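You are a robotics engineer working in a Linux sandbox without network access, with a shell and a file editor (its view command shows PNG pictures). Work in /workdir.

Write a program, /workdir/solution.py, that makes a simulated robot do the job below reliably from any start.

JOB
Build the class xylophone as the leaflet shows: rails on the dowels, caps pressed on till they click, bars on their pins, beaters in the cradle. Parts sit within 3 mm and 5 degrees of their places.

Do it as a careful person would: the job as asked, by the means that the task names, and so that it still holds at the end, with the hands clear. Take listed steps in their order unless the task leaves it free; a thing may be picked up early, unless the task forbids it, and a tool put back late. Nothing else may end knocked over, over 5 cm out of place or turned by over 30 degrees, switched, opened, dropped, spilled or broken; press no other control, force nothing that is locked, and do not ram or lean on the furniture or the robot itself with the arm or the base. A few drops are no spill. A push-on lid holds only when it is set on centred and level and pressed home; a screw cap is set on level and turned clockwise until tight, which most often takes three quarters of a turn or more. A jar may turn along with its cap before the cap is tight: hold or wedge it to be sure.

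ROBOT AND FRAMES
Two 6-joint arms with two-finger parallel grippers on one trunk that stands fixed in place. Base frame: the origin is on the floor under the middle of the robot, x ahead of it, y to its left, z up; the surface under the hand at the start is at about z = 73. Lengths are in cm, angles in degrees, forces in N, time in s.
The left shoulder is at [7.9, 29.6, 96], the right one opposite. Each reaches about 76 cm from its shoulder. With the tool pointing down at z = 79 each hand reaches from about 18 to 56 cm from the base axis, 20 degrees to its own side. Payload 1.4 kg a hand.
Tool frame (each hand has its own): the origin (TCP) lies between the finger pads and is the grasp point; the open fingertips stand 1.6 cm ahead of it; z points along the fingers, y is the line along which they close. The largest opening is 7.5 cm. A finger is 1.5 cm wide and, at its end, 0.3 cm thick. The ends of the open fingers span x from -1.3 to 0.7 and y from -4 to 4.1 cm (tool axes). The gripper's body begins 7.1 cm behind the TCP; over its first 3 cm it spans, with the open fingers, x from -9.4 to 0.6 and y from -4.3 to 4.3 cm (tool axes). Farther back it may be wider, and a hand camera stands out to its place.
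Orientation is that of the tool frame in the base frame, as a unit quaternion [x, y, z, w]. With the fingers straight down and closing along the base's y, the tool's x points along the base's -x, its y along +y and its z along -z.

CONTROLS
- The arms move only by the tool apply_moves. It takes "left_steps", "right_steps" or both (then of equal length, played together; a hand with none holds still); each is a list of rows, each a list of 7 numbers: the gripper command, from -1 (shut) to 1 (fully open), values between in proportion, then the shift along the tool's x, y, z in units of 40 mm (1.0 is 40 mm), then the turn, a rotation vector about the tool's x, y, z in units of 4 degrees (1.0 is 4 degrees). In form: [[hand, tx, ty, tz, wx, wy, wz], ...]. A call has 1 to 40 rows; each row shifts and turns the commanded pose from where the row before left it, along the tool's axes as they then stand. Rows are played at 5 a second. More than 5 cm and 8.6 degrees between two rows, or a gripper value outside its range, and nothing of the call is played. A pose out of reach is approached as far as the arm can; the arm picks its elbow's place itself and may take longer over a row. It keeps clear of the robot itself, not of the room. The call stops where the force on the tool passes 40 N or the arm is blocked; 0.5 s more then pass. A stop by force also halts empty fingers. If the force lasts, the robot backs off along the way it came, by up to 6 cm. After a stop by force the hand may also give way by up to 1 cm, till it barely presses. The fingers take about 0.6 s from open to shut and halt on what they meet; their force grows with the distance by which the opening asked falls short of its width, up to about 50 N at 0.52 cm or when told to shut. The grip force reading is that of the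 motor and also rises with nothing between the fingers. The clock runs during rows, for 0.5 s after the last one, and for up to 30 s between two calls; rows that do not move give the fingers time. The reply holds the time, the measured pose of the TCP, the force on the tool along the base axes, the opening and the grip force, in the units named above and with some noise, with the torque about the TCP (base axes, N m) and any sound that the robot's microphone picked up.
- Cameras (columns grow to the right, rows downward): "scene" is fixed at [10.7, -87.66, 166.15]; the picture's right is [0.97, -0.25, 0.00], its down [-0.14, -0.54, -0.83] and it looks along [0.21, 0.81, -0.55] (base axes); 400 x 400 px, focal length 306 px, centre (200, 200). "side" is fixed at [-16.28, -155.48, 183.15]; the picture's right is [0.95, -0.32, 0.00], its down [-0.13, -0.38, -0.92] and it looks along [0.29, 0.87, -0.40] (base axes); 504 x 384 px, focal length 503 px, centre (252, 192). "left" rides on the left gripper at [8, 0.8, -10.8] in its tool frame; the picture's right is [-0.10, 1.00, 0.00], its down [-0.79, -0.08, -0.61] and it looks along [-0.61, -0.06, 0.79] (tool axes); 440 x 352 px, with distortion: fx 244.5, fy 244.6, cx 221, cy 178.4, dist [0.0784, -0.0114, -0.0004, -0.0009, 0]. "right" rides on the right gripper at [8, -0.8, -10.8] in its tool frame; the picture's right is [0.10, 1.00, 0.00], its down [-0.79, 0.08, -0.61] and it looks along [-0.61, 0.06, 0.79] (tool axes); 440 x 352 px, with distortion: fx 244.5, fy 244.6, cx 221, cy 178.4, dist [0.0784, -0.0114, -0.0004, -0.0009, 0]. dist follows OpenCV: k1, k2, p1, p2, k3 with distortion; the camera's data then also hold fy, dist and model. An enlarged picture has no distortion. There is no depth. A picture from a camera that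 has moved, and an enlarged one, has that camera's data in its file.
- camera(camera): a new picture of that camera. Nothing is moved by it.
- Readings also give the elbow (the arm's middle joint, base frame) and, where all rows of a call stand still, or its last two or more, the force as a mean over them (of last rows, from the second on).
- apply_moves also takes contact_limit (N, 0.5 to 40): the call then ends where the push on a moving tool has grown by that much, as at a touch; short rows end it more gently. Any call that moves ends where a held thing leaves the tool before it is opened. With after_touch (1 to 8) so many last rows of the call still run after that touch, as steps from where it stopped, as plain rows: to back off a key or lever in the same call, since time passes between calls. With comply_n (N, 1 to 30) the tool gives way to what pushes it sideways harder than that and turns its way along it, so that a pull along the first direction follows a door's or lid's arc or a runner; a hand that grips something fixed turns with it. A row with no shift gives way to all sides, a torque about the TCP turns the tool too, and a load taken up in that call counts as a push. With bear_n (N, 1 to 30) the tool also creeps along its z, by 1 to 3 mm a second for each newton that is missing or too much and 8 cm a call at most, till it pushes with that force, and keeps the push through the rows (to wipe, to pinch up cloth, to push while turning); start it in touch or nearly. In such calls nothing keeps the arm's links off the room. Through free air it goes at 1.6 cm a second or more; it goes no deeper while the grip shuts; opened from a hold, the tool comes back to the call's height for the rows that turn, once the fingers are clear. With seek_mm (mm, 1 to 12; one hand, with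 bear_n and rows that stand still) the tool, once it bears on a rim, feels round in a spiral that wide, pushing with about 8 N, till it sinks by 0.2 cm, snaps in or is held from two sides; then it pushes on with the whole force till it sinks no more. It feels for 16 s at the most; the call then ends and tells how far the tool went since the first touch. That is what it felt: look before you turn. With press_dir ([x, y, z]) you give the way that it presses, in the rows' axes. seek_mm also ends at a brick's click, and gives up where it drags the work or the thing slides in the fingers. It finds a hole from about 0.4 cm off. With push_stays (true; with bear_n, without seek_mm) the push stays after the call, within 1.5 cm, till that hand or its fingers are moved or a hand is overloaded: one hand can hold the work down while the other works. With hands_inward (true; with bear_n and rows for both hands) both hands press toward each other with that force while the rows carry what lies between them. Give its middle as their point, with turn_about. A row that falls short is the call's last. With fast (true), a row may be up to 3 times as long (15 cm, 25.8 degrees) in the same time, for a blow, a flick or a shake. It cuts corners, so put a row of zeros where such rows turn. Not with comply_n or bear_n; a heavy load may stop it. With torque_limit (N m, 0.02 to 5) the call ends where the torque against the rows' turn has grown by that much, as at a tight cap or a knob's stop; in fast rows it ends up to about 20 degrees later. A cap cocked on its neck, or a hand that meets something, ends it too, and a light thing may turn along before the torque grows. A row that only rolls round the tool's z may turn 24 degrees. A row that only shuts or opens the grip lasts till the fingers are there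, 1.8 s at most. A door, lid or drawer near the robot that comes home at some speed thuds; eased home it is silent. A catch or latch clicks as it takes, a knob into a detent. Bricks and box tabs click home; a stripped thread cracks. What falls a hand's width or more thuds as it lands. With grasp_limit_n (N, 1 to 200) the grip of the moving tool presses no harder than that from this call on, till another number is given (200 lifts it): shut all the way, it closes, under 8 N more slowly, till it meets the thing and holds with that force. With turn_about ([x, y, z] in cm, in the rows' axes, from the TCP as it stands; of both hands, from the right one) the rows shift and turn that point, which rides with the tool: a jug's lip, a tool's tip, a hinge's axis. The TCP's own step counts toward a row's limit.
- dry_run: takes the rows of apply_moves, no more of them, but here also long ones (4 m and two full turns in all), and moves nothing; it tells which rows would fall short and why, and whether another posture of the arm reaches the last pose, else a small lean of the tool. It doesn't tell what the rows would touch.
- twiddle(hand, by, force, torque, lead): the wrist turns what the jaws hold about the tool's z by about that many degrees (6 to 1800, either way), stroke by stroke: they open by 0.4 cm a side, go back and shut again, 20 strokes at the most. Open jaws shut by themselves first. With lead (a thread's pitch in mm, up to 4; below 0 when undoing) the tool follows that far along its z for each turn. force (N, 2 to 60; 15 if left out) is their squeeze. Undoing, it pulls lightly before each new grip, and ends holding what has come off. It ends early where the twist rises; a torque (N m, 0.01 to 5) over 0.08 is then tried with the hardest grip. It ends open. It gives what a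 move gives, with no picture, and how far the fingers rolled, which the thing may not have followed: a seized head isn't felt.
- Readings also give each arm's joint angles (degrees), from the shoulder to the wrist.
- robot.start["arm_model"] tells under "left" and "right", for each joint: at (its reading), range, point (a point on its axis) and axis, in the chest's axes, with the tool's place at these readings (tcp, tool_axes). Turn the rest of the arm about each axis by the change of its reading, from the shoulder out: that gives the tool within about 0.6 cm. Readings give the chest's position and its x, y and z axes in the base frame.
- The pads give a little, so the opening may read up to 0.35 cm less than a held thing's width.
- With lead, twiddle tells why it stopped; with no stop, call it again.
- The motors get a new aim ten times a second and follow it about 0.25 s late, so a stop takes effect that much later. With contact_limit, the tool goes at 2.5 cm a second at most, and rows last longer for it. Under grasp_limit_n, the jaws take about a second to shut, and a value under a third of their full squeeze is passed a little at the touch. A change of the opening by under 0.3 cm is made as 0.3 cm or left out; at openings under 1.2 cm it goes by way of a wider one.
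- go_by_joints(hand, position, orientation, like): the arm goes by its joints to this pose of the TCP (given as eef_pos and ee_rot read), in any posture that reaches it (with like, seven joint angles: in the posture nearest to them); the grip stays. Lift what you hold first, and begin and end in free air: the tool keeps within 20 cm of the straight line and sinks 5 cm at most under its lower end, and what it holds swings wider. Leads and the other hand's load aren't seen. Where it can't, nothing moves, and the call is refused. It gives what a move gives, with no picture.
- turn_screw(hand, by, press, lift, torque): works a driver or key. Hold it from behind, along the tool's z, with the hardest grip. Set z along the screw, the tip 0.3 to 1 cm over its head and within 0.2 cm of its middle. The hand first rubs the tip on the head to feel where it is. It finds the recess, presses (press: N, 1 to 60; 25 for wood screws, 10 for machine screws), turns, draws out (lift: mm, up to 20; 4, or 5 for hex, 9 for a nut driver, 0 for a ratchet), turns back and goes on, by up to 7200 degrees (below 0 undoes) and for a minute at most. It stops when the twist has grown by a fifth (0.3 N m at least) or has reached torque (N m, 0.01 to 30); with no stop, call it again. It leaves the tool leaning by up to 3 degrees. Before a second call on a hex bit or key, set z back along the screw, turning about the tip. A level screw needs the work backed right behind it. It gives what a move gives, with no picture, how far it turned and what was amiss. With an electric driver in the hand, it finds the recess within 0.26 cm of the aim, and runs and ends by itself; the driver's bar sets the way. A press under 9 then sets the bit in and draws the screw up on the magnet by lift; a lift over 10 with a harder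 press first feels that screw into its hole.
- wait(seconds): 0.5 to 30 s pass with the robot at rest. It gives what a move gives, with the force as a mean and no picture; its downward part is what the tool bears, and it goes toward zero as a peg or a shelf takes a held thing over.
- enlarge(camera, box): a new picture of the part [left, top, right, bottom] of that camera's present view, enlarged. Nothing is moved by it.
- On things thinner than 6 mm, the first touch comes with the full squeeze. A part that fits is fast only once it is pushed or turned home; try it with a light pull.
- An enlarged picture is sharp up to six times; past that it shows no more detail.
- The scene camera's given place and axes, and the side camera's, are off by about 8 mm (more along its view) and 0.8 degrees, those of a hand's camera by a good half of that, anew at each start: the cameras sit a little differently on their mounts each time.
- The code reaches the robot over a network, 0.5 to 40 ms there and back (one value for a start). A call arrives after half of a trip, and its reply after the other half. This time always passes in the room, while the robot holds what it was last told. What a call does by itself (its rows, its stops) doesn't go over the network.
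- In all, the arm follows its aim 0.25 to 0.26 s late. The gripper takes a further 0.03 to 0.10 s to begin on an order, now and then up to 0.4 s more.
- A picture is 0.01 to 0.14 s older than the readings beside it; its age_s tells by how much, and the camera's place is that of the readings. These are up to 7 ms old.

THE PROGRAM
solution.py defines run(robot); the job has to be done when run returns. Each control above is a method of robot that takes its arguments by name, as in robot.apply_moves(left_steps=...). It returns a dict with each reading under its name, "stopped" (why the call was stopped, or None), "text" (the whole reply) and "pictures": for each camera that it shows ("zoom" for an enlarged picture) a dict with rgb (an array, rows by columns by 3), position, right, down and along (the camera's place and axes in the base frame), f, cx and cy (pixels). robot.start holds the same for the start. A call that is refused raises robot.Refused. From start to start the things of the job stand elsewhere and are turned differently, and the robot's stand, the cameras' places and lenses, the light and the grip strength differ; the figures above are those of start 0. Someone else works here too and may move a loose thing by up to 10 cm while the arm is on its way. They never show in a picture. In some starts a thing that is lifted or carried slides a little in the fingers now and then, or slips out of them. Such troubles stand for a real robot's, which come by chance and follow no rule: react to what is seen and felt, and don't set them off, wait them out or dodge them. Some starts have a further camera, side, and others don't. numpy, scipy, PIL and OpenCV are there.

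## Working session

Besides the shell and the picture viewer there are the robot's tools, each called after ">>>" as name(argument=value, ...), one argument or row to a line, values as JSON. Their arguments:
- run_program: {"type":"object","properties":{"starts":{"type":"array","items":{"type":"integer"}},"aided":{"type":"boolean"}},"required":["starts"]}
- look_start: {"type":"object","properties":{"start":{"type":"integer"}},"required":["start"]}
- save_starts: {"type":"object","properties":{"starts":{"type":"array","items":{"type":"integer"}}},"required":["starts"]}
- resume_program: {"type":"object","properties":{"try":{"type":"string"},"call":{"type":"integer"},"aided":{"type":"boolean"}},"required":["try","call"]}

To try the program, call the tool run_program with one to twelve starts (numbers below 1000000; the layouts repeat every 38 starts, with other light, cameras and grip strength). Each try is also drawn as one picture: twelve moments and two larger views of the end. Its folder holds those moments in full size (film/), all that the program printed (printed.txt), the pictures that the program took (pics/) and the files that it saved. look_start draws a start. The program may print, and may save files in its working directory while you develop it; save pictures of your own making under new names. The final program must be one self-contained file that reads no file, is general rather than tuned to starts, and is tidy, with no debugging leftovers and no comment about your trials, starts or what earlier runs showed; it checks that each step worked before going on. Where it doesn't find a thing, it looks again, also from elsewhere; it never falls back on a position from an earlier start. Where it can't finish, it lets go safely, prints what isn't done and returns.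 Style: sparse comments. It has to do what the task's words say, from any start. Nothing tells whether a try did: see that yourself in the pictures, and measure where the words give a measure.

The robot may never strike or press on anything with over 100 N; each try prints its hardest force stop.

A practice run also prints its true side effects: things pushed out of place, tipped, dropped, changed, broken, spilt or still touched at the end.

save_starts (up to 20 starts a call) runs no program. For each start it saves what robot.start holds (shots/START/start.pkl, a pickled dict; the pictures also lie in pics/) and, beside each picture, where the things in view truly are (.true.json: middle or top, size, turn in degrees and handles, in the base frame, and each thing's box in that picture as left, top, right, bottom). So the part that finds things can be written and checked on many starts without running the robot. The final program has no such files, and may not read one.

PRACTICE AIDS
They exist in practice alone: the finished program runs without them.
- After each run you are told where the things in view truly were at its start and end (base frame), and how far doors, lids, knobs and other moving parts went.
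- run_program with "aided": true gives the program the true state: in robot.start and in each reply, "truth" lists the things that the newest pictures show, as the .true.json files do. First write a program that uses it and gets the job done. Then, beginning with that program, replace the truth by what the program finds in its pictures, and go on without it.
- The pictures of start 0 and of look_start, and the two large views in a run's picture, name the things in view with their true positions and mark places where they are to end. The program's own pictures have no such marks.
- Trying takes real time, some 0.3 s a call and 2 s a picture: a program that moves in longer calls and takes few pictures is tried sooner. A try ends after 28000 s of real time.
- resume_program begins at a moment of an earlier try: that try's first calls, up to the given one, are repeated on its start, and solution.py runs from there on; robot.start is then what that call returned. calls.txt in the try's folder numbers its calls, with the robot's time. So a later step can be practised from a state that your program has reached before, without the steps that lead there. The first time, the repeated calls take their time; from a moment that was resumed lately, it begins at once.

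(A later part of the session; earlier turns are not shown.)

```bash
cd /workdir; cat src/e_kit.py src/g_eyes.py
```

```text
# ---------------------------------------------------------------- the parts and where they are

TABLE = 73.0
PITCHES = np.arange(-50, 51, 5) * DEG
PAD = 1.25


def spins(axis, degrees):
    return np.array([pose(R=rot(axis * a * DEG)) for a in degrees])


def stances(poses, *degrees):
    """Poses, each with how far a part may be rolled, tipped and turned from it."""
    return [(T, degrees) for T in poses]


class Part:
    """A part: T is its pose (None while unknown), mark its plainest spot and patch the size of what shows in its colour.

    ups are its own directions that can point up on a flat top, and stances the turns from which it is looked for.
    rests are the ways to let it go on a flat top, the most useful first.
    pinches lists where the fingers may close on it: middle, axis, width, how far past they reach, and a cost;
    spare is how far each stands off it before.
    guide is the height over its place at which it meets its pins or dowels; keys are the points that meet them.
    """

    def __init__(self, kind):
        self.kind, self.T, self.last, self.fitted = kind, None, None, False
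        self.turns, self.rolls, self.colour, self.spare = spins(Z, (0, 180)), None, "red", 0.75
        if kind == "rail":
            self.shape, self.keys, self.mark = rail_shape(), np.outer((1, -1), X * RAIL_HOLE), Z * RAIL_TOP / 2
            self.pinches = [(np.array([i * PIN_PITCH, 0, 2.3]), X, PIN_PITCH + 0.38, 0.6, cost)
                            for i, cost in ((0, 0.5), (1, 0.1), (-1, 0.1), (2, 0.2), (-2, 0.2))]
            self.guide, self.patch, self.spare = DOWEL_TOP - WALL_TOP, (33.5, 1.14), 0.5
            self.ups = spins(X, (0, 90, -90, 115, -115, 135, -135))[:, 2, :3]
            self.stances = stances(spins(X, (0, 90, -90)), 0, 0, 2) + stances(spins(X, (30, -30, 120, -120)), 20, 4, 2)
            rests = [spins(X, (angle, -angle)) for angle in (25, 90)]
        elif kind == "cap":
            self.shape, self.keys, self.mark = cap_shape(), np.zeros((1, 3)), Z * CAP_TOP / 2
            self.turns, self.rolls = spins(Z, range(0, 360, 15)), Z
            self.pinches = [(apply(T, (x, 0, z)), T[:3, 1], 1.56, 0.55, cost) for T in self.turns[:12]
                            for x, z, cost in ((0, 0.85, 0), (0.25, 1.25, 1.5), (-0.25, 1.25, 1.5))]
            self.pinches.append((self.mark, Z, CAP_TOP, 0.45, 0.5))
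            self.guide, self.patch, self.colour = DOWEL_TOP - WALL_TOP - RAIL_TOP, (1.56, 1.56), "black"
            self.ups = [Z, X, -X, -Z]
            self.stances = stances(spins(Y, (0, 180)), 0, 0, 0) + stances(spins(Z, range(0, 360, 90)) @ spins(Y, [90]), 0, 0, 25)
            rests = [spins(Y, (90, -90)), spins(Y, (180,))]
        elif kind == "beater":
            self.shape, self.keys, self.mark = beater_shape(), np.outer((1, -1), X * 7.5), X * 9.9
            self.turns, self.rolls = spins(X, (0, 10, -10, 20, -20)), X
            self.pinches = [(X * x, Y, 1.1, 0.62, 0.03 * abs(x - 2)) for x in (2, -1, -4, 5)]
            self.guide, self.patch = 1.0, (2.4, 2.4)
            self.ups, rests = [Z, rot(Y * 1.9 * DEG) @ Z], []
            self.stances = stances(spins(Z, range(0, 360, 40)), 0, 8, 14)
        else:
            length = bar_length(BARS.index(kind))
            self.shape, self.keys = bar_shape(BARS.index(kind)), np.outer((1, -1), X * 0.553 * length / 2)
            self.mark = Z * BAR_TOP / 2
            self.pinches = [(self.mark + X * x, axis, width, 0.25, 0.25 * abs(x))
                            for x in (0, 2, -2, 4.5, -4.5) for axis, width in ((Y, 2.48), (Z, BAR_TOP))]
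            self.guide, self.patch, self.colour = PIN_TOP - FELT_TOP, (length, 2.48), kind
            self.ups = [Z, Y, -Y, -Z]
            self.stances = stances(spins(X, (0, 90)), 0, 0, 3) + stances(spins(X, (20, -20, 60, -60)), 14, 14, 3)
            rests = [spins(X, (25, -25, 50, -50)), spins(Y, (80, -80)), spins(X, (90, -90)), spins(X, (180,))]
        self.shades = [self.colour] + ["felt"] * (self.colour == "red")
        self.name = kind + " bar" if kind in BARS else kind
        points = np.vstack([s.edges[:, 0] for s in self.shape])
        self.cloud = points[np.unique(np.rint(points / 0.5), axis=0, return_index=True)[1]]
        self.soles = self.cloud[self.cloud[:, 2] < 1.45]
        if kind == "cap":
            self.soles = self.mark + 0.79 * np.r_[np.eye(3), -np.eye(3)]
        self.rests = [np.array([self.lying(T) for T in way]) for way in [spins(Y, [-1.9 * (kind == "beater")])] + rests]

    @property
    def firm(self):
        return self.fitted and self.kind in ("rail", "cap")

    def lose(self, near=None):
        self.T, self.fitted, self.last = None, False, self.T[:3, 3] if near is None else near

    def misses(self, T, target):
        """How far its keys are, when it is at T, from theirs at the target."""
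        return apply(T, self.keys) - apply(target, self.keys)

    def about(self, T, turn):
        """T turned about the part's mark, in its own axes."""
        return T @ pose(self.mark) @ pose(R=rot(turn)) @ pose(-self.mark)

    def lying(self, T):
        """The pose with T's tilt that it gets when it is tipped over its lowest point on a flat top."""
        R = rot(-Z * np.arctan2(-T[0, 1], T[1, 1]) if self.kind == "cap" else -Z * yaw_of(T) * (T[2, 0] ** 2 < 0.9)) @ T[:3, :3]
        lowest = self.cloud[(self.cloud @ R[2]).argmin()]
        return pose(lowest * (1, 1, 0) - R @ lowest, R)

    def tilt(self, T):
        """The turn, in its own axes, that would lay it as on a flat top."""
        return np.cross(max(self.ups, key=lambda up: up @ T[2, :3]), T[2, :3])

    def level(self, T):
        return np.linalg.norm(self.tilt(T)) < 3 * DEG

    def unsteady(self, relief, poses):
        """What speaks against it lying at these poses: a half that hangs in the air, or points sunk in something."""
        soles = self.soles[::1 + len(self.soles) // 70]
        gaps = relief.gaps(poses, soles[:, None], 0.1)
        air = np.maximum(*(gaps[:, (soles[:, 0] - 0.4 * self.mark[0]) * half > -0.6].min(1) for half in (1, -1)))
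        sunk = np.clip(-gaps - 0.15, 0, 1.5)
        return 0.1 * (np.clip(air - 0.15, 0, 2) + sunk.max(1)) + 0.3 * sunk.mean(1)

    def unrolled(self, T):
        """T with a round part's y laid level."""
        if self.kind == "beater":
            return self.about(T, -X * np.arctan2(T[2, 1], T[2, 2]))
        return self.about(T, Z * np.arctan2(T[2, 1], T[2, 0])) if self.kind == "cap" and abs(T[2, 2]) < 0.99 else T

    def doubt(self, T):
        """How far off a pose at which it was seen may be."""
        turn = 8 if self.kind == "cap" else 3
        return spread((0.3, 0.3, 0.08), (0.5, 0.5, turn)) if self.level(T) else spread(0.2, (4, turn, turn), T)

    def askew(self, up):
        """Level pinches across a rolled bar or rail, which meet it at two edges."""
        y = unit(np.cross(up, X))
        corners = self.shape[0].corners - self.mark
        depth = abs(corners[(corners @ y).argmax()] @ np.cross(X, y))
        return [(self.mark + X * i * PIN_PITCH, y, np.ptp(corners @ y), min(depth + 0.25, 0.9), 1 + 0.3 * abs(i))
                for i in (0, 1, -1)]

    def grips(self, T):
        """Tool poses, in its own axes, that pinch it when it lies at T; with their widths and what speaks against them."""
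        grips, up, pinches = [], T[2, :3], self.pinches
        if self.rolls is None and (min(abs(up[1:])) > 0.26 or self.kind == "rail" and up[2] < 0.5):
            pinches = pinches + self.askew(up)
        for (middle, axis, width, depth, cost), sign in itertools.product(pinches, (1, -1)):
            if abs(axis @ up) < 0.3:
                y = sign * axis
                down = unit((up @ y) * y - up)
                for pitch in PITCHES:
                    z = rot(-y * pitch) @ down
                    pad = middle - down * (0.35 * np.cos(pitch) + 0.6 * abs(np.sin(pitch)) - depth)
                    if self.kind != "rail" or (z[2] < -0.5 if axis is X else abs(z[0]) < 0.45):
                        grips.append((pose(pad - PAD * z, np.c_[np.cross(y, z), y, z]), width, cost + 2 * abs(axis @ up)))
        return map(np.array, zip(*grips))


def finger_cloud(backs):
    """Points on a finger, so far back from its end, with its pad at y = 0."""
    points = []
    for back in backs:
        far, thick = -0.65 - 0.75 * back, max(0.3 + 0.18 * back, 0.46 * back - 0.5)
        for share in np.linspace(0, 1, 5 + int(1.5 * back)):
            points += [(0.62 + share * (far - 0.7), y, 1.6 - back) for y in (0, thick * (1 - 0.7 * share))]
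    return np.array(points)


FINGER_END, MIRROR = finger_cloud(np.r_[0:3:0.4]), np.array([[(1, 1, 1)], [(1, -1, 1)]])


@functools.lru_cache
def hand_cloud(gap, ends=True):
    """Points on the fingers, the gripper's body and its camera, in the tool's axes."""
    fingers = (finger_cloud(np.r_[0 if ends else 3:9:0.75]) + Y * gap / 2) * MIRROR
    body = itertools.product(np.linspace(-9.4, 1, 8), np.linspace(-5, 5, 7), (-7, -11, -16))
    camera = np.array(list(itertools.product((-2.4, -0.8, 0.8, 2.4), (-3, -1.5, 0, 1.5, 3), (0.3, -2.6))))
    return np.vstack([*fingers, list(body), camera @ rot(-Y * 38 * DEG).T + (8, 0, -10.8)])


class Relief:
    """How high a scene reaches over each spot of the table."""

    CELL, CORNER, SIZE = 0.1, np.array([5, -75]), np.array([950, 1500])

    def __init__(self, scene):
        self.tops = {0: np.zeros(self.SIZE, np.float32)}
        for solid, T in ((solid, T) for solids, T in scene for solid in solids):
            cells = self.cells(apply(T, solid.corners))
            area = tuple(map(slice, cells.min(0), cells.max(0) + 1))
            x, y = (index * self.CELL + corner for index, corner in zip(np.ogrid[area], self.CORNER))
            top, bottom = np.inf, -np.inf
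            for a, b, c, d in solid.planes @ inv(T):
                height = (a * x + d + b * y).astype(np.float32) / np.float32(-c if abs(c) > 1e-6 else -1e-6)
                top, bottom = (np.minimum(top, height), bottom) if c > -1e-6 else (top, np.maximum(bottom, height))
            self.tops[0][area] = np.maximum(self.tops[0][area], np.where(top > bottom, top, 0))

    def cells(self, points):
        return np.clip(np.rint((points[..., :2] - self.CORNER) / self.CELL).astype(int), 0, self.SIZE - 1)

    def gaps(self, poses, points, margin=0):
        """For each pose, how far these points stay over all that lies within the margin around them."""
        if margin not in self.tops:
            self.tops[margin] = cv2.dilate(self.tops[0], np.ones((2 * round(margin / self.CELL) + 1,) * 2))
        P = points.reshape(-1, 3) @ np.swapaxes(poses[..., :3, :3], -1, -2) + poses[..., None, :3, 3]
        gaps = P[..., 2] - self.tops[margin][tuple(np.moveaxis(self.cells(P), -1, 0))]
        return gaps.reshape(poses.shape[:-2] + points.shape[:-1]).min(-1)


class Kit:
    """The box on its board (T), and the parts."""

    def __init__(self):
        self.T, self.box, self.board = None, box_shape(), board_shape()
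        self.parts = [Part(kind) for kind in ("rail",) * 2 + ("cap",) * 4 + BARS + ("beater",) * 2]
        leaflet = [(x + lean * z, y, z) for x, lean in ((14.5, 0.36), (40, 0)) for y in (-23, 23) for z in (-1.2, 32)]
        self.around = [block((-60, 60), (-90, 90), (-5, -BOARD_THICKNESS), "table"), Solid(leaflet, "paper")]

    def steps(self):
        """The leaflet's steps, in order: the kind of part and its place in the box's axes."""
        for a, b in (DOWELS[:2], DOWELS[2:]):
            yield "rail", flat((a[0] + b[0]) / 2, 0, WALL_TOP, np.arctan2(a[1] - b[1], a[0] - b[0]))
        for x, y in DOWELS:
            yield "cap", flat(x, y, WALL_TOP + RAIL_TOP)
        for i, colour in enumerate(BARS):
            yield colour, flat(MIDDLE, (3.5 - i) * BAR_PITCH, WALL_TOP + FELT_TOP)
        for x in NOTCHES:
            yield "beater", flat(x, 0, CRADLE_AXIS, -90 * DEG)

    def landmarks(self):
        """What stands firmly enough to tell where a camera is."""
        return [(self.box + self.board, self.T)] + [(p.shape, p.T) for p in self.parts if p.firm]

    def others(self, *but):
        return [(p.shape, p.T) for p in self.parts if p.T is not None and not p.firm and p not in but]

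    def obstacles(self, but=None):
        return self.landmarks() + self.others(but) + [(self.around, self.T)]

    def likely(self, part, T, eye):
        """What a rough pose seen from eye may stand for: the part lying level on something, or leaning on something."""
        relief, tilt, poses = Relief(self.obstacles(part)), part.tilt(T), []
        if np.linalg.norm(tilt) < 20 * DEG:
            level, slides = part.about(T, tilt), np.arange(-2, 2, 0.03)
            slid = np.array([shifted(level, unit(apply(T, part.mark) - eye) * slide) for slide in slides])
            gaps = np.abs(relief.gaps(slid, part.soles)) + part.unsteady(relief, slid)
            if gaps.min() < 0.12:
                poses.append(slid[(gaps + 0.03 * np.abs(slides)).argmin()])
        ground = apply(T, part.cloud)[:, 2] - relief.gaps(T, part.cloud[:, None], 0.3)
        return poses + [T] * bool(np.ptp(ground) > 0.3 and not (poses and part.level(T)))

    def rests(self, part, point):
        """A beater's pose on the board's rest, if its head is about at that point."""
        poses = [self.T @ flat(0, side * REST_Y, REST_AXIS) for side in (1, -1)] * (part.kind == "beater")
        return [T for T in poses if np.linalg.norm((apply(T, part.mark) - point)[:2]) < 2.5]

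    def spots(self, part, rest):
        """Poses at which the part, resting like this, can be set down: on the bare board, or a rail across the box."""
        grid = itertools.product(np.arange(-17, 8, 3), np.arange(-33, 34, 3), np.arange(-180, 180, 30) * DEG)
        spots = np.array([flat(x, y, 0, yaw) for x, y, yaw in grid]) @ rest
        points = np.einsum("nij,kj->nki", spots[:, :2, :3], part.cloud[::3]) + spots[:, None, :2, 3]
        edge = 0.8 if part.kind == "rail" else 2.0
        free = (np.abs(points - (-4.3, 0)) < (16.5 - edge, 38 - edge)).all((1, 2))
        free &= (np.abs(points) > (12.3, 18.3)).any(2).all(1)
        spots, points = spots[free], points[free]
        others = [apply(inv(self.T) @ p.T, p.cloud)[:, :2] for p in self.parts if p.T is not None and p is not part]
        spots = spots[cKDTree(np.vstack(others)).query(points, distance_upper_bound=2)[0].min(1) > 1.5]
        if part.kind == "rail":
            spots = np.vstack([spots, flat(MIDDLE, 0, WALL_TOP, 90 * DEG) @ part.turns])
        return self.T @ spots


# ---------------------------------------------------------------- looking

class Eyes:
    """Keeps the arms' calibrations and the parts' poses up to date from the hands' cameras."""

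    def __init__(self, kit):
        self.kit = kit

    def hand(self, arm, T, held=True):
        scene = [(hand_shade(round(arm.gap, 1)), T), ([PLATE], T @ inv(arm.T) @ arm.cal.base(arm.cal.x))]
        return scene + [(arm.holds.shape, T @ inv(arm.grip))] if held and arm.holds else scene

    def find_camera(self, arm):
        """Finds how the camera sits on the hand, from the open fingertips in its picture."""
        gap, here = round(arm.gap, 1), np.eye(4)
        pic = arm.photo(apply(arm.T, Z * 0.5), 2.4)
        match = Match([pic], arm.mount, [(fingertips(gap), here)], [], arm.mount[:3, 3], spread(0.45, 0.4),
                      [(hand_shade(gap, False), here)])
        return match.share, inv(match.moved(here)) @ arm.mount

    def find_box(self, arm):
        """Looks for the box's brown from above and sets the arm's calibration roughly by it; tells whether it is seen."""
        pic, camera = arm.photo(), arm.T @ arm.eye
        x, y = np.mgrid[10:90:0.5, -60:60:0.5]
        P = apply(inv(camera), np.dstack([x, y, np.full_like(x, TABLE + 3.5)]))
        uv, free = pic.project(P), render(pic, camera, self.hand(arm, arm.T))[0] != "hand"
        seen = pic.inside(uv) & (P[..., 2] > 5) & (sample(ndimage.minimum_filter(free, 15).astype(np.float32), uv) > 0.5)
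        light, red, yellow = np.moveaxis(sample(pic.tones, uv), -1, 0)
        bright = seen & (light >= np.percentile(light[seen], 70))
        light, red, yellow = (a - np.median(a[bright]) for a in (light, red, yellow))
        brown = (light < -0.3) & (red > 0.12) & (red < 0.75) & (yellow > 0)
        evidence = np.where(brown, 1, np.where(light < -0.3, -0.3, -1)).astype(np.float32) * seen
        best, grid = (300, None), np.dstack([*np.mgrid[-22:22.1:0.5, -22:22.1:0.5], np.zeros((89, 89))])
        for yaw in np.arange(-30, 31, 5) * DEG:
            outside = (np.abs(grid @ rot(Z * yaw))[..., :2] - (10.8, 16.75)).max(-1)
            kernel = np.where(outside < 0, 1, -0.7 * (outside < 2.5)).astype(np.float32)
            score = cv2.filter2D(evidence, -1, kernel, borderType=cv2.BORDER_CONSTANT) / 4 - 60 * abs(yaw)
            k = np.unravel_index(score.argmax(), score.shape)
            if score[k] > best[0]:
                best = score[k], flat(x[k], y[k], TABLE + BOARD_THICKNESS, yaw)
        box = best[1]
        if box is None:
            return False
        if self.kit.T is None:
            self.kit.T = pose(box[:3, 3])
        H = np.eye(6)
        H[:3, 3:] = np.cross(box[:3, 3] - arm.T[:3, 3], np.eye(3))
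        H = H[[0, 1, 5]] / np.array([[1.5], [1.5], [5 * DEG]])
        arm.cal.learn(arm.q, self.kit.T @ inv(box) @ arm.T, H.T @ H)
        return self.find_arm(arm, [pic])

    def find_arm(self, arm, pics):
        """Finds where the tool truly is, from the box, the board and the fitted parts in its pictures.

        The farther that is from where it should be, the more edges have to speak for it.
        """
        best = None
        for extra in (spread(0.08, 0.2), spread(0.6, 2)):
            T, cov = arm.T, 2 * arm.cal.doubt(arm.q) + extra
            for _ in range(3):
                match = Match(pics, T @ arm.eye, self.kit.landmarks(), self.hand(arm, T), T[:3, 3], cov,
                              self.kit.others(arm.holds))
                T, cov = inv(match.moved(np.eye(4))) @ T, spread(0.3, 1)
                if np.linalg.norm(match.shift * (1, 1, 1, 20, 20, 20)) < 0.6 or match.count < 80:
                    break
            surprise = arm.cal.surprise(arm.q, T, match.info)
            if match.share > 0.5 and match.count > min(25 + 4 * surprise, 130) and (not best or match.count > 1.15 * best[0]):
                best = match.count, T, match.info
                if match.share > 0.7:
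                    break
        if best:
            arm.cal.learn(arm.q, *best[1:])
        return bool(best)

    def look(self, arm, point=None, zoom=2.5):
        arm.settle()
        pics = [arm.photo()] + ([] if point is None else [arm.photo(point, zoom)])
        self.find_arm(arm, pics)
        return pics

    def match(self, arm, pics, part, T, cov):
        """The part's pose near T that suits the pictures best, and the share of its outline seen there."""
        held = part is arm.holds
        others = self.kit.landmarks() + self.kit.others(part, arm.holds) + self.hand(arm, arm.T, not held)
        pivot = apply(arm.T, Z * PAD) if held else apply(T, part.mark)
        match = Match(pics, arm.T @ arm.eye, [(part.shape, T)], others, pivot, cov)
        if part.rolls is not None:
            axis = T[:3, :3] @ part.rolls
            match.shift[3:] -= (match.shift[3:] @ axis) * axis
        return match.moved(T), match.share * (match.count >= 10)

    def patches(self, arm, pic, part):
        """Patches of the part's colour that nothing known explains, each as points just over the ground there."""
        camera = arm.T @ arm.eye
        expected, ground = render(pic, camera, self.kit.obstacles(part) + self.hand(arm, arm.T))
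        rays = pic.rays(np.indices(pic.size).T.astype(float)) @ camera[:3, :3].T
        reach = (ground + 0.8 - camera[2, 3]) / np.minimum(rays[..., 2], -0.01)
        size, mask = np.maximum(reach, 1) * (rays @ camera[:3, 2]) / pic.f, likeness(pic, expected, part.colour)
        free = ~ndimage.binary_dilation(np.isin(expected, part.shades + ["hand"]), iterations=3)
        if part.kind == "cap":
            mask = blobs(pic.rgb, 0.85 / size) & free
        else:
            mask = ndimage.binary_closing((mask > 0) & free, iterations=2)
        if part.kind == "rail":
            mask |= (likeness(pic, expected, "wood") > 0) & ndimage.binary_erosion(expected == "table", iterations=3) & free
        elif part.kind != "cap":
            core = ndimage.distance_transform_edt(ndimage.binary_fill_holes(mask)) * size > (0.7 if part.kind == "beater" else 0.35)
            mask &= ndimage.distance_transform_edt(~core) * size < 0.8 if core.any() else False
        labels, count = ndimage.label(mask)
        for pixels in sorted((labels == k + 1 for k in range(count)), key=lambda pixels: -pixels.sum()):
            level = np.percentile(np.where(expected == "paper", self.kit.T[2, 3], ground)[pixels], 80) + 0.8
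            P = camera[:3, 3] + rays[pixels] * (level - camera[2, 3]) / rays[pixels][:, 2:]
            if len(P) > 3 and np.isin(expected[pixels], ("", "paper")).mean() < 0.5 and max(16, self.kit.T[0, 3] - 28) < P[:, 0].mean() < 85:
                yield P

    def hunt(self, arm, pic, part, P):
        """Poses at which the part would show as the patch P, the likeliest first. Each stance breeds its own."""
        middle, (variances, axes), length = P.mean(0), np.linalg.eigh(np.cov(P[:, :2].T)), part.patch[0]
        across, along = np.sqrt(12 * np.maximum(variances, 0))
        if across > 1.5 * part.patch[1] + 1 or along > 1.3 * length + 1 or along < 0.25 * length * (part.kind != "cap"):
            return []
        camera, rng = arm.T @ arm.eye, np.random.default_rng(0)
        contour = Contour(pic, camera, part, self.kit.obstacles(part) + self.hand(arm, arm.T))
        relief = Relief(self.kit.obstacles(part))
        sight, tips = middle - camera[:3, 3], np.array([tip for _, tip in part.stances])
        starts = flat(*middle, np.arctan2(axes[1, 1], axes[0, 1])) @ np.array([T for T, _ in part.stances])
        scale = np.c_[np.tile((0.3 + max(length - along, 0) / 2.5, 0.3, 1.5), (len(tips), 1)), tips * DEG][:, None]
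        genes, groups = rng.normal(size=(len(tips), 400, 6)), np.arange(len(tips))[:, None]
        for size in 0.35 * 0.8 ** np.arange(12):
            d = (genes * scale).reshape(-1, 6)
            poses = np.repeat(starts, genes.shape[1], 0)
            poses[:, :3, 3] += d[:, :2] @ np.c_[axes[:, ::-1].T, (0, 0)] + d[:, 2:3] * unit(sight)
            poses[:, :3, :3] = Rotation.from_euler("z", d[:, 5:]).as_matrix() @ poses[:, :3, :3] @ Rotation.from_euler("xy", d[:, 3:5]).as_matrix()
            poses = poses @ pose(-part.mark)
            scores = contour.scores(poses, round(max(max(0.7 * size, 0.04) * pic.f / np.linalg.norm(sight), 1)))
            scores -= part.unsteady(relief, poses)
            order = np.argsort(-scores.reshape(len(tips), -1))[:, :12]
            best, picks = genes[groups, order], rng.integers(12, size=(3, 130))
            mixed = best[:, picks[0] // 2] + 0.6 * (best[:, picks[1]] - best[:, picks[2]])
            genes = np.hstack([best, mixed + 0.5 * size * rng.normal(size=mixed.shape)])
        found = poses.reshape(len(tips), -1, 4, 4)[groups, order][:, 0]
        best = scores.reshape(len(tips), -1).max(1) + 0.04 * ~tips[:, :2].any(1)
        self.scores = best
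        order = [k for k in np.argsort(-best)[:3] if best[k] > best.max() - 0.08]
        return [(part.unrolled(found[k]), best[k]) for k in dict.fromkeys([0] + order) if best[k] > max(best.max() - 0.25, 0.25)]

    def faced(self, arm, pics, part, T):
        """T, turned over if a bar's letters, or their lack, show that its other face is toward the camera."""
        back, prints = inv(arm.T @ arm.eye), []
        toward = unit(inv(back @ T)[:3, 3] - part.mark)[2]
        if part.kind not in BARS or abs(toward) < 0.3:
            return T
        scene = [(solids, back @ P) for solids, P in self.kit.obstacles(part) + self.hand(arm, arm.T)]
        letter = np.c_[np.mgrid[-0.62:0.62:9j, -0.62:0.62:9j].reshape(2, -1).T, np.full(81, BAR_TOP * (toward > 0))]
        for end in (1, -1):
            P = apply(back @ T, letter + X * end * (part.patch[0] / 2 - 1.35))
            if (cast(scene, unit(P))[0] > np.linalg.norm(P, axis=1) - 0.3).all():
                for pic in [pic for pic in pics if pic.inside(pic.project(P), 2).all()][-1:]:
                    seen = np.log(sample(pic.rgb, pic.project(P)[None])[0] + 14.0)
                    prints.append(np.ptp(np.percentile(seen, (10, 90), 0), axis=0).max() * (1.5 if part.kind == "pink" else 1))
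        wrong = prints and (max(prints) < 0.26 if toward > 0 else max(prints) > 0.42)
        return part.about(T, X * np.pi) if wrong else T

    def detect(self, arm, pics, part):
        """The part's likeliest pose anywhere in the first picture, and how well it is seen there."""
        best, most, eye = (None, 0), 0, (arm.T @ arm.eye)[:3, 3]
        for P in itertools.islice(self.patches(arm, pics[0], part), 4):
            close = [arm.photo(P.mean(0), 4.5)] if part.kind == "cap" else pics
            guesses = [(T, 1) for T in self.kit.rests(part, P.mean(0))]
            guesses += [(T, score) for rough, score in self.hunt(arm, close[0], part, P) for T in self.kit.likely(part, rough, eye)]
            for T, score in guesses:
                found, share = self.match(arm, close, part, T, part.doubt(T))
                worth = share + (2 if part.kind == "cap" else 0.5) * score + 0.18 * part.level(T)
                if worth > most:
                    best, most = (self.faced(arm, close, part, found), share + 0.15 * (part.kind == "cap")), worth
            if best[1] > 0.8:
                break
        return best

    def gone(self, arm, pic, part):
        """Whether the picture plainly shows the part's spot, with neither its colour nor its outline."""
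        camera, scene = arm.T @ arm.eye, self.kit.obstacles(part) + self.hand(arm, arm.T)
        mark = apply(part.T, part.mark)
        if not pic.inside(pic.project(apply(inv(camera), mark)), 10) or unit(mark - camera[:3, 3])[2] > -0.6:
            return False
        expected, heights = render(pic, camera, scene + [(part.shape, part.T)])
        own = np.isin(expected, part.shades) & (heights > render(pic, camera, scene)[1])
        own &= ~ndimage.binary_dilation(expected == "hand", iterations=6)
        near = ndimage.maximum_filter(likeness(pic, expected, part.colour), 7) > 0.3
        if own.sum() < 100 or near[own].mean() > 0.4:
            return False
        return self.match(arm, [pic], part, part.T, part.doubt(part.T))[1] < 0.5

    def scan(self, arm, pics, least=0.78):
        """Forgets the loose parts that have gone from their spots, and looks for all whose poses are unknown."""
        parts, absent = [p for p in self.kit.parts if not p.fitted and p is not arm.holds], set()
        for part in parts:
            if part.T is not None and self.gone(arm, pics[0], part):
                part.lose()
        for part in parts:
            if part.T is None and part.kind not in absent:
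                T, share = self.detect(arm, pics, part)
                if share > least:
                    part.T = T
                else:
                    absent.add(part.kind)

    def see_lying(self, arm, part, around=False):
        """Looks at a part where it is thought to lie, or also around; tells whether it is seen."""
        pics = self.look(arm, apply(part.T, part.mark))
        T, share = self.either(arm, pics, part, part.T, spread((0.3, 0.3, 0.08), (0.5, 0.5, 3)), spread((1, 1, 0.4), 6))
        if around and share < 0.8:
            T, share = max((T, share), self.detect(arm, pics, part), key=lambda found: found[1] + 0.1 * (found[0] is T))
        if share > 0.55:
            part.T = T
        if around:
            self.scan(arm, pics)
        return share > 0.55 and part.T is not None

    def see_held(self, arm, target):
        """Looks at how the part sits between the fingers, and at its target; tells whether it is held."""
        part, point = arm.holds, apply(arm.T, Z * PAD)
        if part.kind == "rail":
            point = min(apply(target, part.keys + Z * 2), key=lambda key: np.linalg.norm(key - point))
        pics = self.look(arm, point)
        likely, possible = spread((0.08, 0.06, 0.08), (0.7, 1.2, 0.7), arm.T), spread((0.6, 0.1, 0.6), (2, 12, 2), arm.T)
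        T, share = self.either(arm, pics, part, arm.T @ inv(arm.grip), likely, possible)
        if share > 0.5:
            arm.grip = inv(T) @ arm.T
        return share > 0.5
```

```bash
cd /workdir; cat src/f_plan.py src/h_job.py
```

```text
# ---------------------------------------------------------------- choosing arms, grips and ways

Move = namedtuple("Move", "cost arm grip spares target")
HOVER = 4.5


def effort(arm, T):
    """How awkward these tool poses are for the arm, with the lift above them; infinite out of reach."""
    q = arm.cal.joints(np.array([T, T + HOVER * np.outer((0, 0, 1, 0), (0, 0, 0, 1))]))
    least, stretch = slack(arm.side, q).min(0), np.clip(-q[..., 2].min(0) / (30 * DEG) - 1, 0, None)
    lean = np.arccos(np.clip(-T[..., 2, 2], -1, 1))
    cost = (lean / (33 * DEG)) ** 3 + 1.5 * np.clip(1 - least / (15 * DEG), 0, 1) ** 2 + 2 * stretch ** 2
    return np.where((least > 1.5 * DEG) & (lean < 52 * DEG), cost + 0.6 * np.abs(T[..., 2, 0] + 0.2), np.inf)


def room(relief, part, poses, spares=(-0.1, 0.1, 0.3, 0.5, 0.8, 1.1, 1.5)):
    """For each tool pose on the part, how far each finger can stand off it; -1 where the hand doesn't fit."""
    ends = (FINGER_END + np.outer(np.add(spares, part.width / 2), Y)[:, None]) * MIRROR[:, None]
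    free = relief.gaps(poses, ends) > -0.1
    free &= relief.gaps(poses, hand_cloud(part.width + 1, False), 0.5)[:, None, None] > 0.6
    return np.r_[-1, spares][np.cumprod(free, -1).sum(-1)]


def hidden(arm, T, point):
    """Whether the robot's plate hides the point from the camera, at these tool poses."""
    back = inv(arm.cal.base(arm.cal.x))
    (x, _, z), point = np.moveaxis((back @ T @ arm.eye)[..., :3, 3], -1, 0), apply(back, point) - 1.3 * X
    return (x - point[0]) * (PLATE.high[2] - point[2]) < (PLATE.high[0] - point[0]) * np.maximum(z - point[2], PLATE.high[2] - point[2])


def best_move(relief, arms, part, T, targets, shunned=()):
    """The easiest way to take the part from T to one of the targets in one grip, or None."""
    grips, costs = part.grips(T)
    moves = []
    for arm in arms:
        table = costs + effort(arm, T @ grips) + effort(arm, targets[:, None] @ grips)
        table += sum(0.5 * np.exp(-((grips - grip) ** 2).sum((1, 2)) / 0.1) for other, grip in shunned if other is arm)
        table += 1.5 * hidden(arm, T @ grips, apply(T, part.mark))
        useful = np.isfinite(table).any(0)
        if not useful.any():
            continue
        free = room(relief, part, T @ grips[useful])
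        table = table[:, useful] + np.where(free.min(1) > -1, 2 * np.clip(1 - free.min(1) / 1.1, 0, None) ** 2, np.inf)
        t, g = np.unravel_index(np.argsort(table, None)[:min(np.isfinite(table).sum(), 600)], table.shape)
        fitting = room(relief, part, targets[t] @ grips[useful][g], [0.1]).min(1) > 0
        for t, g in zip(t[fitting][:1], g[fitting]):
            moves.append(Move(table[t, g], arm, grips[useful][g], np.clip(free[g] / 2, 0.1, part.spare), targets[t]))
    return min(moves, key=lambda move: move.cost, default=None)


def reach_costs(arms, part, T, spots, others):
    """For each spot, the least effort of one grip (as for a part lying at T) that serves it and one of the others."""
    grips, costs = part.grips(T)
    best = np.full(len(spots), np.inf)
    for arm in arms:
        fixed = costs + effort(arm, others[:, None] @ grips).min(0, initial=np.inf)
        useful = np.argsort(fixed)[:min(np.isfinite(fixed).sum(), 80)]
        best = np.minimum(best, (fixed[useful] + effort(arm, spots[:, None] @ grips[useful])).min(1, initial=np.inf))
    return best


def plan(kit, arms, part, targets, shunned=()):
    """The next move that brings the part to one of the targets: at once, or by way of a spot on the board."""
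    relief = Relief(kit.obstacles(part))
    best = best_move(relief, arms, part, part.T, targets, shunned)
    if best and best.cost < 3.5:
        return best
    spots = kit.spots(part, part.rest)
    if not len(spots):
        return best
    ranks = reach_costs(arms, part, part.T, spots, part.T[None]) + reach_costs(arms, part, spots[0], spots, targets)
    ranks += 0.01 * np.linalg.norm(spots[:, :3, 3] - part.T[:3, 3], axis=1)
    for k in np.argsort(ranks)[:min(np.isfinite(ranks).sum(), 12)]:
        if best and ranks[k] + 2 >= best.cost:
            break
        first = best_move(relief, arms, part, part.T, spots[k][None], shunned)
        second = first and best_move(relief, arms, part, spots[k], targets)
        if second and (not best or first.cost + second.cost + 2 < best.cost):
            best = first._replace(cost=first.cost + second.cost + 2)
    return best


def nearest_spot(kit, arm):
    """Where the arm can most easily set down what it holds."""
    part = arm.holds
    spots = kit.spots(part, part.rest)
    costs = effort(arm, spots @ arm.grip) + 0.03 * np.linalg.norm(spots[:, :3, 3] - arm.T[:3, 3], axis=1)
    spots = spots[np.argsort(costs)[:np.isfinite(costs).sum()]]
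    for spot in spots[room(Relief(kit.obstacles(part)), part, spots @ arm.grip, [0.5]).min(1) > 0]:
        return spot
    raise Trouble(f"there is no room to set the {part.name} down")


def view(arm, point, height):
    """A tool pose that high over the point from which the camera sees it past the fingers; None if out of reach."""
    bearing = np.arctan2(point[1] - 30 * arm.side, point[0] - 6)
    angles = np.array(list(itertools.product(np.arange(-75, 76, 15), np.arange(-35, 41, 5)))) * DEG
    poses = np.array([tool((0, 0, point[2] + height), yaw, pitch) for yaw, pitch in angles])
    cameras = poses @ arm.eye
    rays = cameras[:, :3, :3] @ (0, -0.25, 1)
    poses[:, :2, 3] = (point - cameras[:, :3, 3] + rays * (cameras[:, 2, 3:] - point[2]) / rays[:, 2:])[:, :2]
    cost = np.abs(angles - (0.3 * bearing, 0)) @ (0.4, 1)
    cost += sum(hidden(arm, poses, point - X * back) for back in (0, 3, 6))
    cost[arm.slack(poses) < 5 * DEG] = np.inf
    return poses[cost.argmin()] if np.isfinite(cost).any() else None


def route(kit, arm, goal):
    """Tool poses from here to the goal: up, across as low as is safe, and down."""
    start, part = arm.T, arm.holds
    cloud, relief = hand_cloud(round(max(arm.gap, arm.opening), 1))[::2], Relief(kit.obstacles(part))
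    if part:
        cloud = np.vstack([cloud, apply(inv(arm.grip), part.cloud)])
    least = min(arm.slack(start), arm.slack(goal), 1 * DEG) - 0.5 * DEG
    for height in np.arange(min(start[2, 3], goal[2, 3]), 104, 1.5):
        up, down = arm.ascent(start, height), arm.ascent(goal, height)[::-1]
        a, b = up[-1], down[0]
        qa, qb = arm.cal.joints(np.array([a, b]))
        length = np.linalg.norm(b[:3, 3] - a[:3, 3])
        rows = max(length / 3.5, np.abs(qb - qa).max() / (6.5 * DEG)) / (0.5 if part else 0.7)
        shares = 0.5 - 0.5 * np.cos(np.linspace(0, np.pi, int(rows) + 2))
        arc = np.array([arm.cal.tool(q) for q in qa + np.outer(shares, qb - qa)])
        chord = a[:3, 3] + np.outer(shares, b[:3, 3] - a[:3, 3])
        for bulge in ((0, 0, 0), (1, 1, 0), (1, 1, 1)):
            across = arc.copy()
            across[:, :3, 3] = chord + bulge * (arc[:, :3, 3] - chord)
            path, lowest = up[1:] + list(across) + down[1:], (cloud @ across[:, 2, :3].T + across[:, 2, 3]).min()
            if lowest > kit.T[2, 3] + 2.6 and relief.gaps(across, cloud, 1.3).min() > 1.3:
                if arm.slack(np.array(path)).min() > least:
                    return path
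    raise Trouble("no free way for the arm")


# ---------------------------------------------------------------- the job

class Job:
    def __init__(self, robot):
        self.kit = Kit()
        self.eyes = Eyes(self.kit)
        self.arms = [Arm(robot, "left"), Arm(robot, "right")]
        self.shunned = []

    def home(self, arm):
        return tool((26, 47 * arm.side, 95), 40 * DEG * arm.side, 10 * DEG)

    def park(self, arm):
        if np.linalg.norm(arm.T[:3, 3] - self.home(arm)[:3, 3]) > 8:
            arm.run(route(self.kit, arm, self.home(arm)))

    def find_bearings(self, arm):
        """Finds how the arm's camera sits, and then where the box is."""
        found = []
        for T in [self.home(arm)] + [tool((x, y * arm.side, 95), 0, 5 * DEG) for x, y in ((30, 35), (30, 25), (38, 42))]:
            arm.swing(T)
            found.append(self.eyes.find_camera(arm))
            if found[-1][0] > 0.8:
                break
        arm.eye = max(found, key=lambda f: f[0])[1]
        for x, y in ((30, 8), (34, 20), (34, -4), (40, 10), (30, 32)):
            arm.swing(tool((x, y * arm.side, 97), 0, 5 * DEG))
            if self.eyes.find_box(arm):
                return
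        raise Trouble("the box isn't seen")

    def travel(self, arm, goal, opening=0):
        self.park(self.arms[arm is self.arms[0]])
        if 0 < opening < arm.opening:
            arm.fingers(opening)
        arm.run(route(self.kit, arm, goal))
        if opening > arm.opening:
            arm.fingers(opening)
        arm.anchor()

    def look_at(self, point, height=19, least=0.78):
        arm = self.arms[int(point[1] < self.kit.T[1, 3])]
        goal = view(arm, point, height)
        if goal is not None:
            with contextlib.suppress(Trouble):
                self.travel(arm, goal, 7.5)
                self.eyes.scan(arm, self.eyes.look(arm), least)

    def survey(self):
        for arm in self.arms:
            arm.swing(self.home(arm))
        for arm in self.arms:
            self.find_bearings(arm)
            for x, y in ((-16, 8), (-15, 30), (9, 35)):
                self.look_at(apply(self.kit.T, (x, y * arm.side, 0)))
            self.park(arm)

    def search(self, parts):
        """Looks all over till these parts are found: first where one was last, and in the end from closer by."""
        grid = [(19, 32), (5, 48), (-17, 46), (-22, 26), (-23, 6), (-6, 8), (6, 8), (-4, 28)]
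        points = [apply(self.kit.T, (x, y * side, 0)) for x, y in grid for side in (-1, 1)]
        last = [np.r_[p.last[:2], self.kit.T[2, 3]] for p in parts if p.T is None and p.last is not None][:1]
        if last:
            points = last + sorted(points, key=lambda point: np.linalg.norm(point - last[0]))
        for (height, least), point in itertools.product(((19, 0.72), (13, 0.6)), points):
            if all(p.T is not None for p in parts):
                return
            self.look_at(point, height, least)
        for part in parts:
            part.last = None

    def find_again(self, arm, part):
        """Looks at the part that the arm has come for; it may have been moved meanwhile."""
        before = part.T
        if not self.eyes.see_lying(arm, part, around=True):
            part.lose(before[:3, 3])
            raise Trouble(f"the {part.name} isn't where it was")
        if np.linalg.norm(diff(part.T, before) * (1, 1, 1, 10, 10, 10)) > 1.2:
            raise Trouble(f"the {part.name} has moved")

    def pick(self, part, move):
        arm, mark, opening = move.arm, apply(part.T, part.mark), part.width + move.spares.sum()
        approach = move.grip @ pose(Y * (move.spares[0] - move.spares[1]) / 2)
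        hover = shifted(part.T @ approach, Z * HOVER)
        outlook = view(arm, mark, 15) if hidden(arm, hover, mark) else None
        self.travel(arm, hover if outlook is None else outlook, opening)
        self.find_again(arm, part)
        if outlook is not None:
            self.travel(arm, shifted(part.T @ approach, Z * HOVER))
            self.eyes.look(arm)
        self.shunned.append((part, arm, move.grip))
        arm.line(shifted(part.T @ approach, Z * 1.8), 0.7)
        if not arm.lower(part.T @ approach):
            raise Trouble(f"the fingers don't get down around the {part.name}")
        self.eyes.see_lying(arm, part)
        grip = inv(part.T) @ arm.T
        grip = grip @ pose(Y * apply(inv(grip) @ move.grip, Z * PAD)[1])
        arm.fingers(0)
        if not part.gripped(arm.gap):
            part.lose()
            raise Trouble(f"the fingers didn't close on the {part.name}")
        arm.holds, arm.grip = part, grip
        arm.rise(2.5)

    def offset(self, arm, target):
        return arm.holds.misses(arm.T @ inv(arm.grip), target)

    def check_hold(self, arm, target):
        if not (arm.holds.gripped(arm.gap) and self.eyes.see_held(arm, target)):
            raise Trouble(f"the {arm.holds.name} isn't seen between the fingers")
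        if arm.slack(target @ arm.grip) < 0:
            raise Trouble(f"the {arm.holds.name} has slid in the fingers")

    def sink(self, arm, target, guide):
        """Lets the held part down onto its pins or dowels and leans on it lightly; tells whether it slid over them."""
        def height():
            return self.offset(arm, target)[:, 2].mean()

        arm.lower(shifted(target @ arm.grip, Z * (guide - 0.5)), free=False)
        for force in (3, 6):
            if height() > guide - 0.4:
                arm.bear(-Z * force)
        return height() < guide - 0.4

    def lower_onto(self, arm, target):
        """Brings the held part down over its pins or dowels, as far as it goes freely."""
        guide = arm.holds.guide
        self.check_hold(arm, target)
        if np.abs(self.offset(arm, shifted(target, Z * (guide + 2)))).max() > 0.8:
            arm.line(shifted(target @ arm.grip, Z * (guide + 2)), 0.7)
        for aside in [(0, 0, 0)] * 3 + [rot(Z * a * DEG) @ X * 0.15 for a in (0, 180, 90, 270)]:
            aim = shifted(target, aside)
            arm.lower(shifted(aim @ arm.grip, Z * (guide + 0.6)))
            self.check_hold(arm, target)
            if self.sink(arm, aim, guide):
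                arm.lower(target @ arm.grip, free=False)
                self.check_hold(arm, target)
                miss = np.abs(self.offset(arm, target))
                if miss[:, :2].max() < 0.45 and miss[:, 2].max() < 0.8:
                    return
            arm.rise(guide + 1.5 - self.offset(arm, target)[:, 2].min())
        raise Trouble(f"the {arm.holds.name} doesn't go on")

    def press(self, arm):
        """Presses down harder and harder till it clicks, or the hand begins to tip."""
        start = arm.T
        with contextlib.suppress(Trouble):
            for force in (10, 16, 21, 25, 29, 33, 37, 41):
                if not arm.clicked and np.linalg.norm(diff(arm.T, start)[3:]) < 5 * DEG:
                    arm.bear(-Z * force)
        arm.bear(-Z * 0)

    def let_go(self, arm):
        part, arm.holds = arm.holds, None
        arm.fingers(part.width + 0.4)
        arm.rise(HOVER)

    def put_on(self, arm, target):
        part, arm.clicked = arm.holds, False
        self.travel(arm, shifted(target @ arm.grip, Z * (part.guide + 2)))
        self.lower_onto(arm, target)
        if part.kind == "cap":
            self.press(arm)
        part.T = target
        self.let_go(arm)
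        if part.kind == "cap":
            fitted = arm.clicked
        else:
            relief = Relief(self.kit.obstacles())
            arm.fingers(next((w for w in (6, 4.5, 3) if relief.gaps(arm.T, hand_cloud(w), 0.5) > 0.5), arm.opening))
            fitted = self.eyes.see_lying(arm, part) and (np.abs(part.misses(part.T, target)) < (0.35, 0.35, 0.45)).all()
        if not fitted:
            raise Trouble(f"the {part.name} isn't seated")
        part.T, part.fitted = target, True

    def set_down(self, arm, spot):
        self.travel(arm, shifted(spot @ arm.grip, Z * HOVER))
        self.eyes.see_held(arm, spot)
        arm.line(shifted(spot @ arm.grip, Z * 1.2), 0.7)
        arm.lower(shifted(spot @ arm.grip, -Z * 0.1), free=False)
        arm.holds.T = spot
        self.let_go(arm)

    def recover(self, arm):
        """Gets the hand empty and clear again after a step that went wrong."""
        for _ in range(3):
            with contextlib.suppress(Trouble):
                if arm.holds:
                    arm.fingers(0)
                    if not arm.holds.gripped(arm.gap):
                        arm.holds.lose(arm.T[:3, 3])
                        arm.holds = None
                if arm.holds:
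                    self.set_down(arm, nearest_spot(self.kit, arm))
                elif arm.T[2, 3] < self.kit.T[2, 3] + 11:
                    arm.fingers(max(arm.opening, arm.gap + 0.5))
                    arm.rise(HOVER)
                return
        raise Trouble(f"the {arm.hand} arm doesn't get clear")

    def choose(self, kind, targets):
        """The part of this kind that is easiest to bring to the targets, and its next move."""
        parts = [p for p in self.kit.parts if p.kind == kind and not p.fitted]
        for _ in range(3):
            self.search(parts + [p for p in self.kit.parts if p.last is not None])
            known = [p for p in parts if p.T is not None]
            if not known:
                raise Trouble(f"the {parts[0].name} isn't found")
            there = [p for p in known if np.linalg.norm(p.T[:3, 3] - targets[0, :3, 3]) < 2.5]
            moves = [(p, plan(self.kit, self.arms, p, targets, [s[1:] for s in self.shunned if s[0] is p]))
                     for p in there or known]
            if any(move for _, move in moves):
                return min((m for m in moves if m[1]), key=lambda m: m[1].cost)
            for part in there or known:
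                part.lose()
        raise Trouble(f"the {parts[0].name} can't be taken where it lies")

    def fit(self, kind, place):
        targets = self.kit.T @ place @ Part(kind).turns
        self.shunned = []
        for _ in range(12):
            part, move = self.choose(kind, targets)
            try:
                self.pick(part, move)
                if any(np.allclose(move.target, T) for T in targets):
                    return self.put_on(move.arm, move.target)
                self.set_down(move.arm, move.target)
            except Trouble:
                self.recover(move.arm)
        raise Trouble(f"the {part.name} doesn't get to its place")

    def build(self):
        self.survey()
        self.search(self.kit.parts)
        for kind, place in self.kit.steps():
            self.fit(kind, place)

    def finish(self):
        for arm in self.arms:
            with contextlib.suppress(Trouble):
                if self.kit.T is not None:
                    self.recover(arm)
                    self.park(arm)


def run(robot):
    job = Job(robot)
    try:
        job.build()
    except Trouble as trouble:
        left = ", ".join(part.name for part in job.kit.parts if not part.fitted)
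        print(f"Not finished: {trouble}. Still to be fitted: {left}.")
    job.finish()
```

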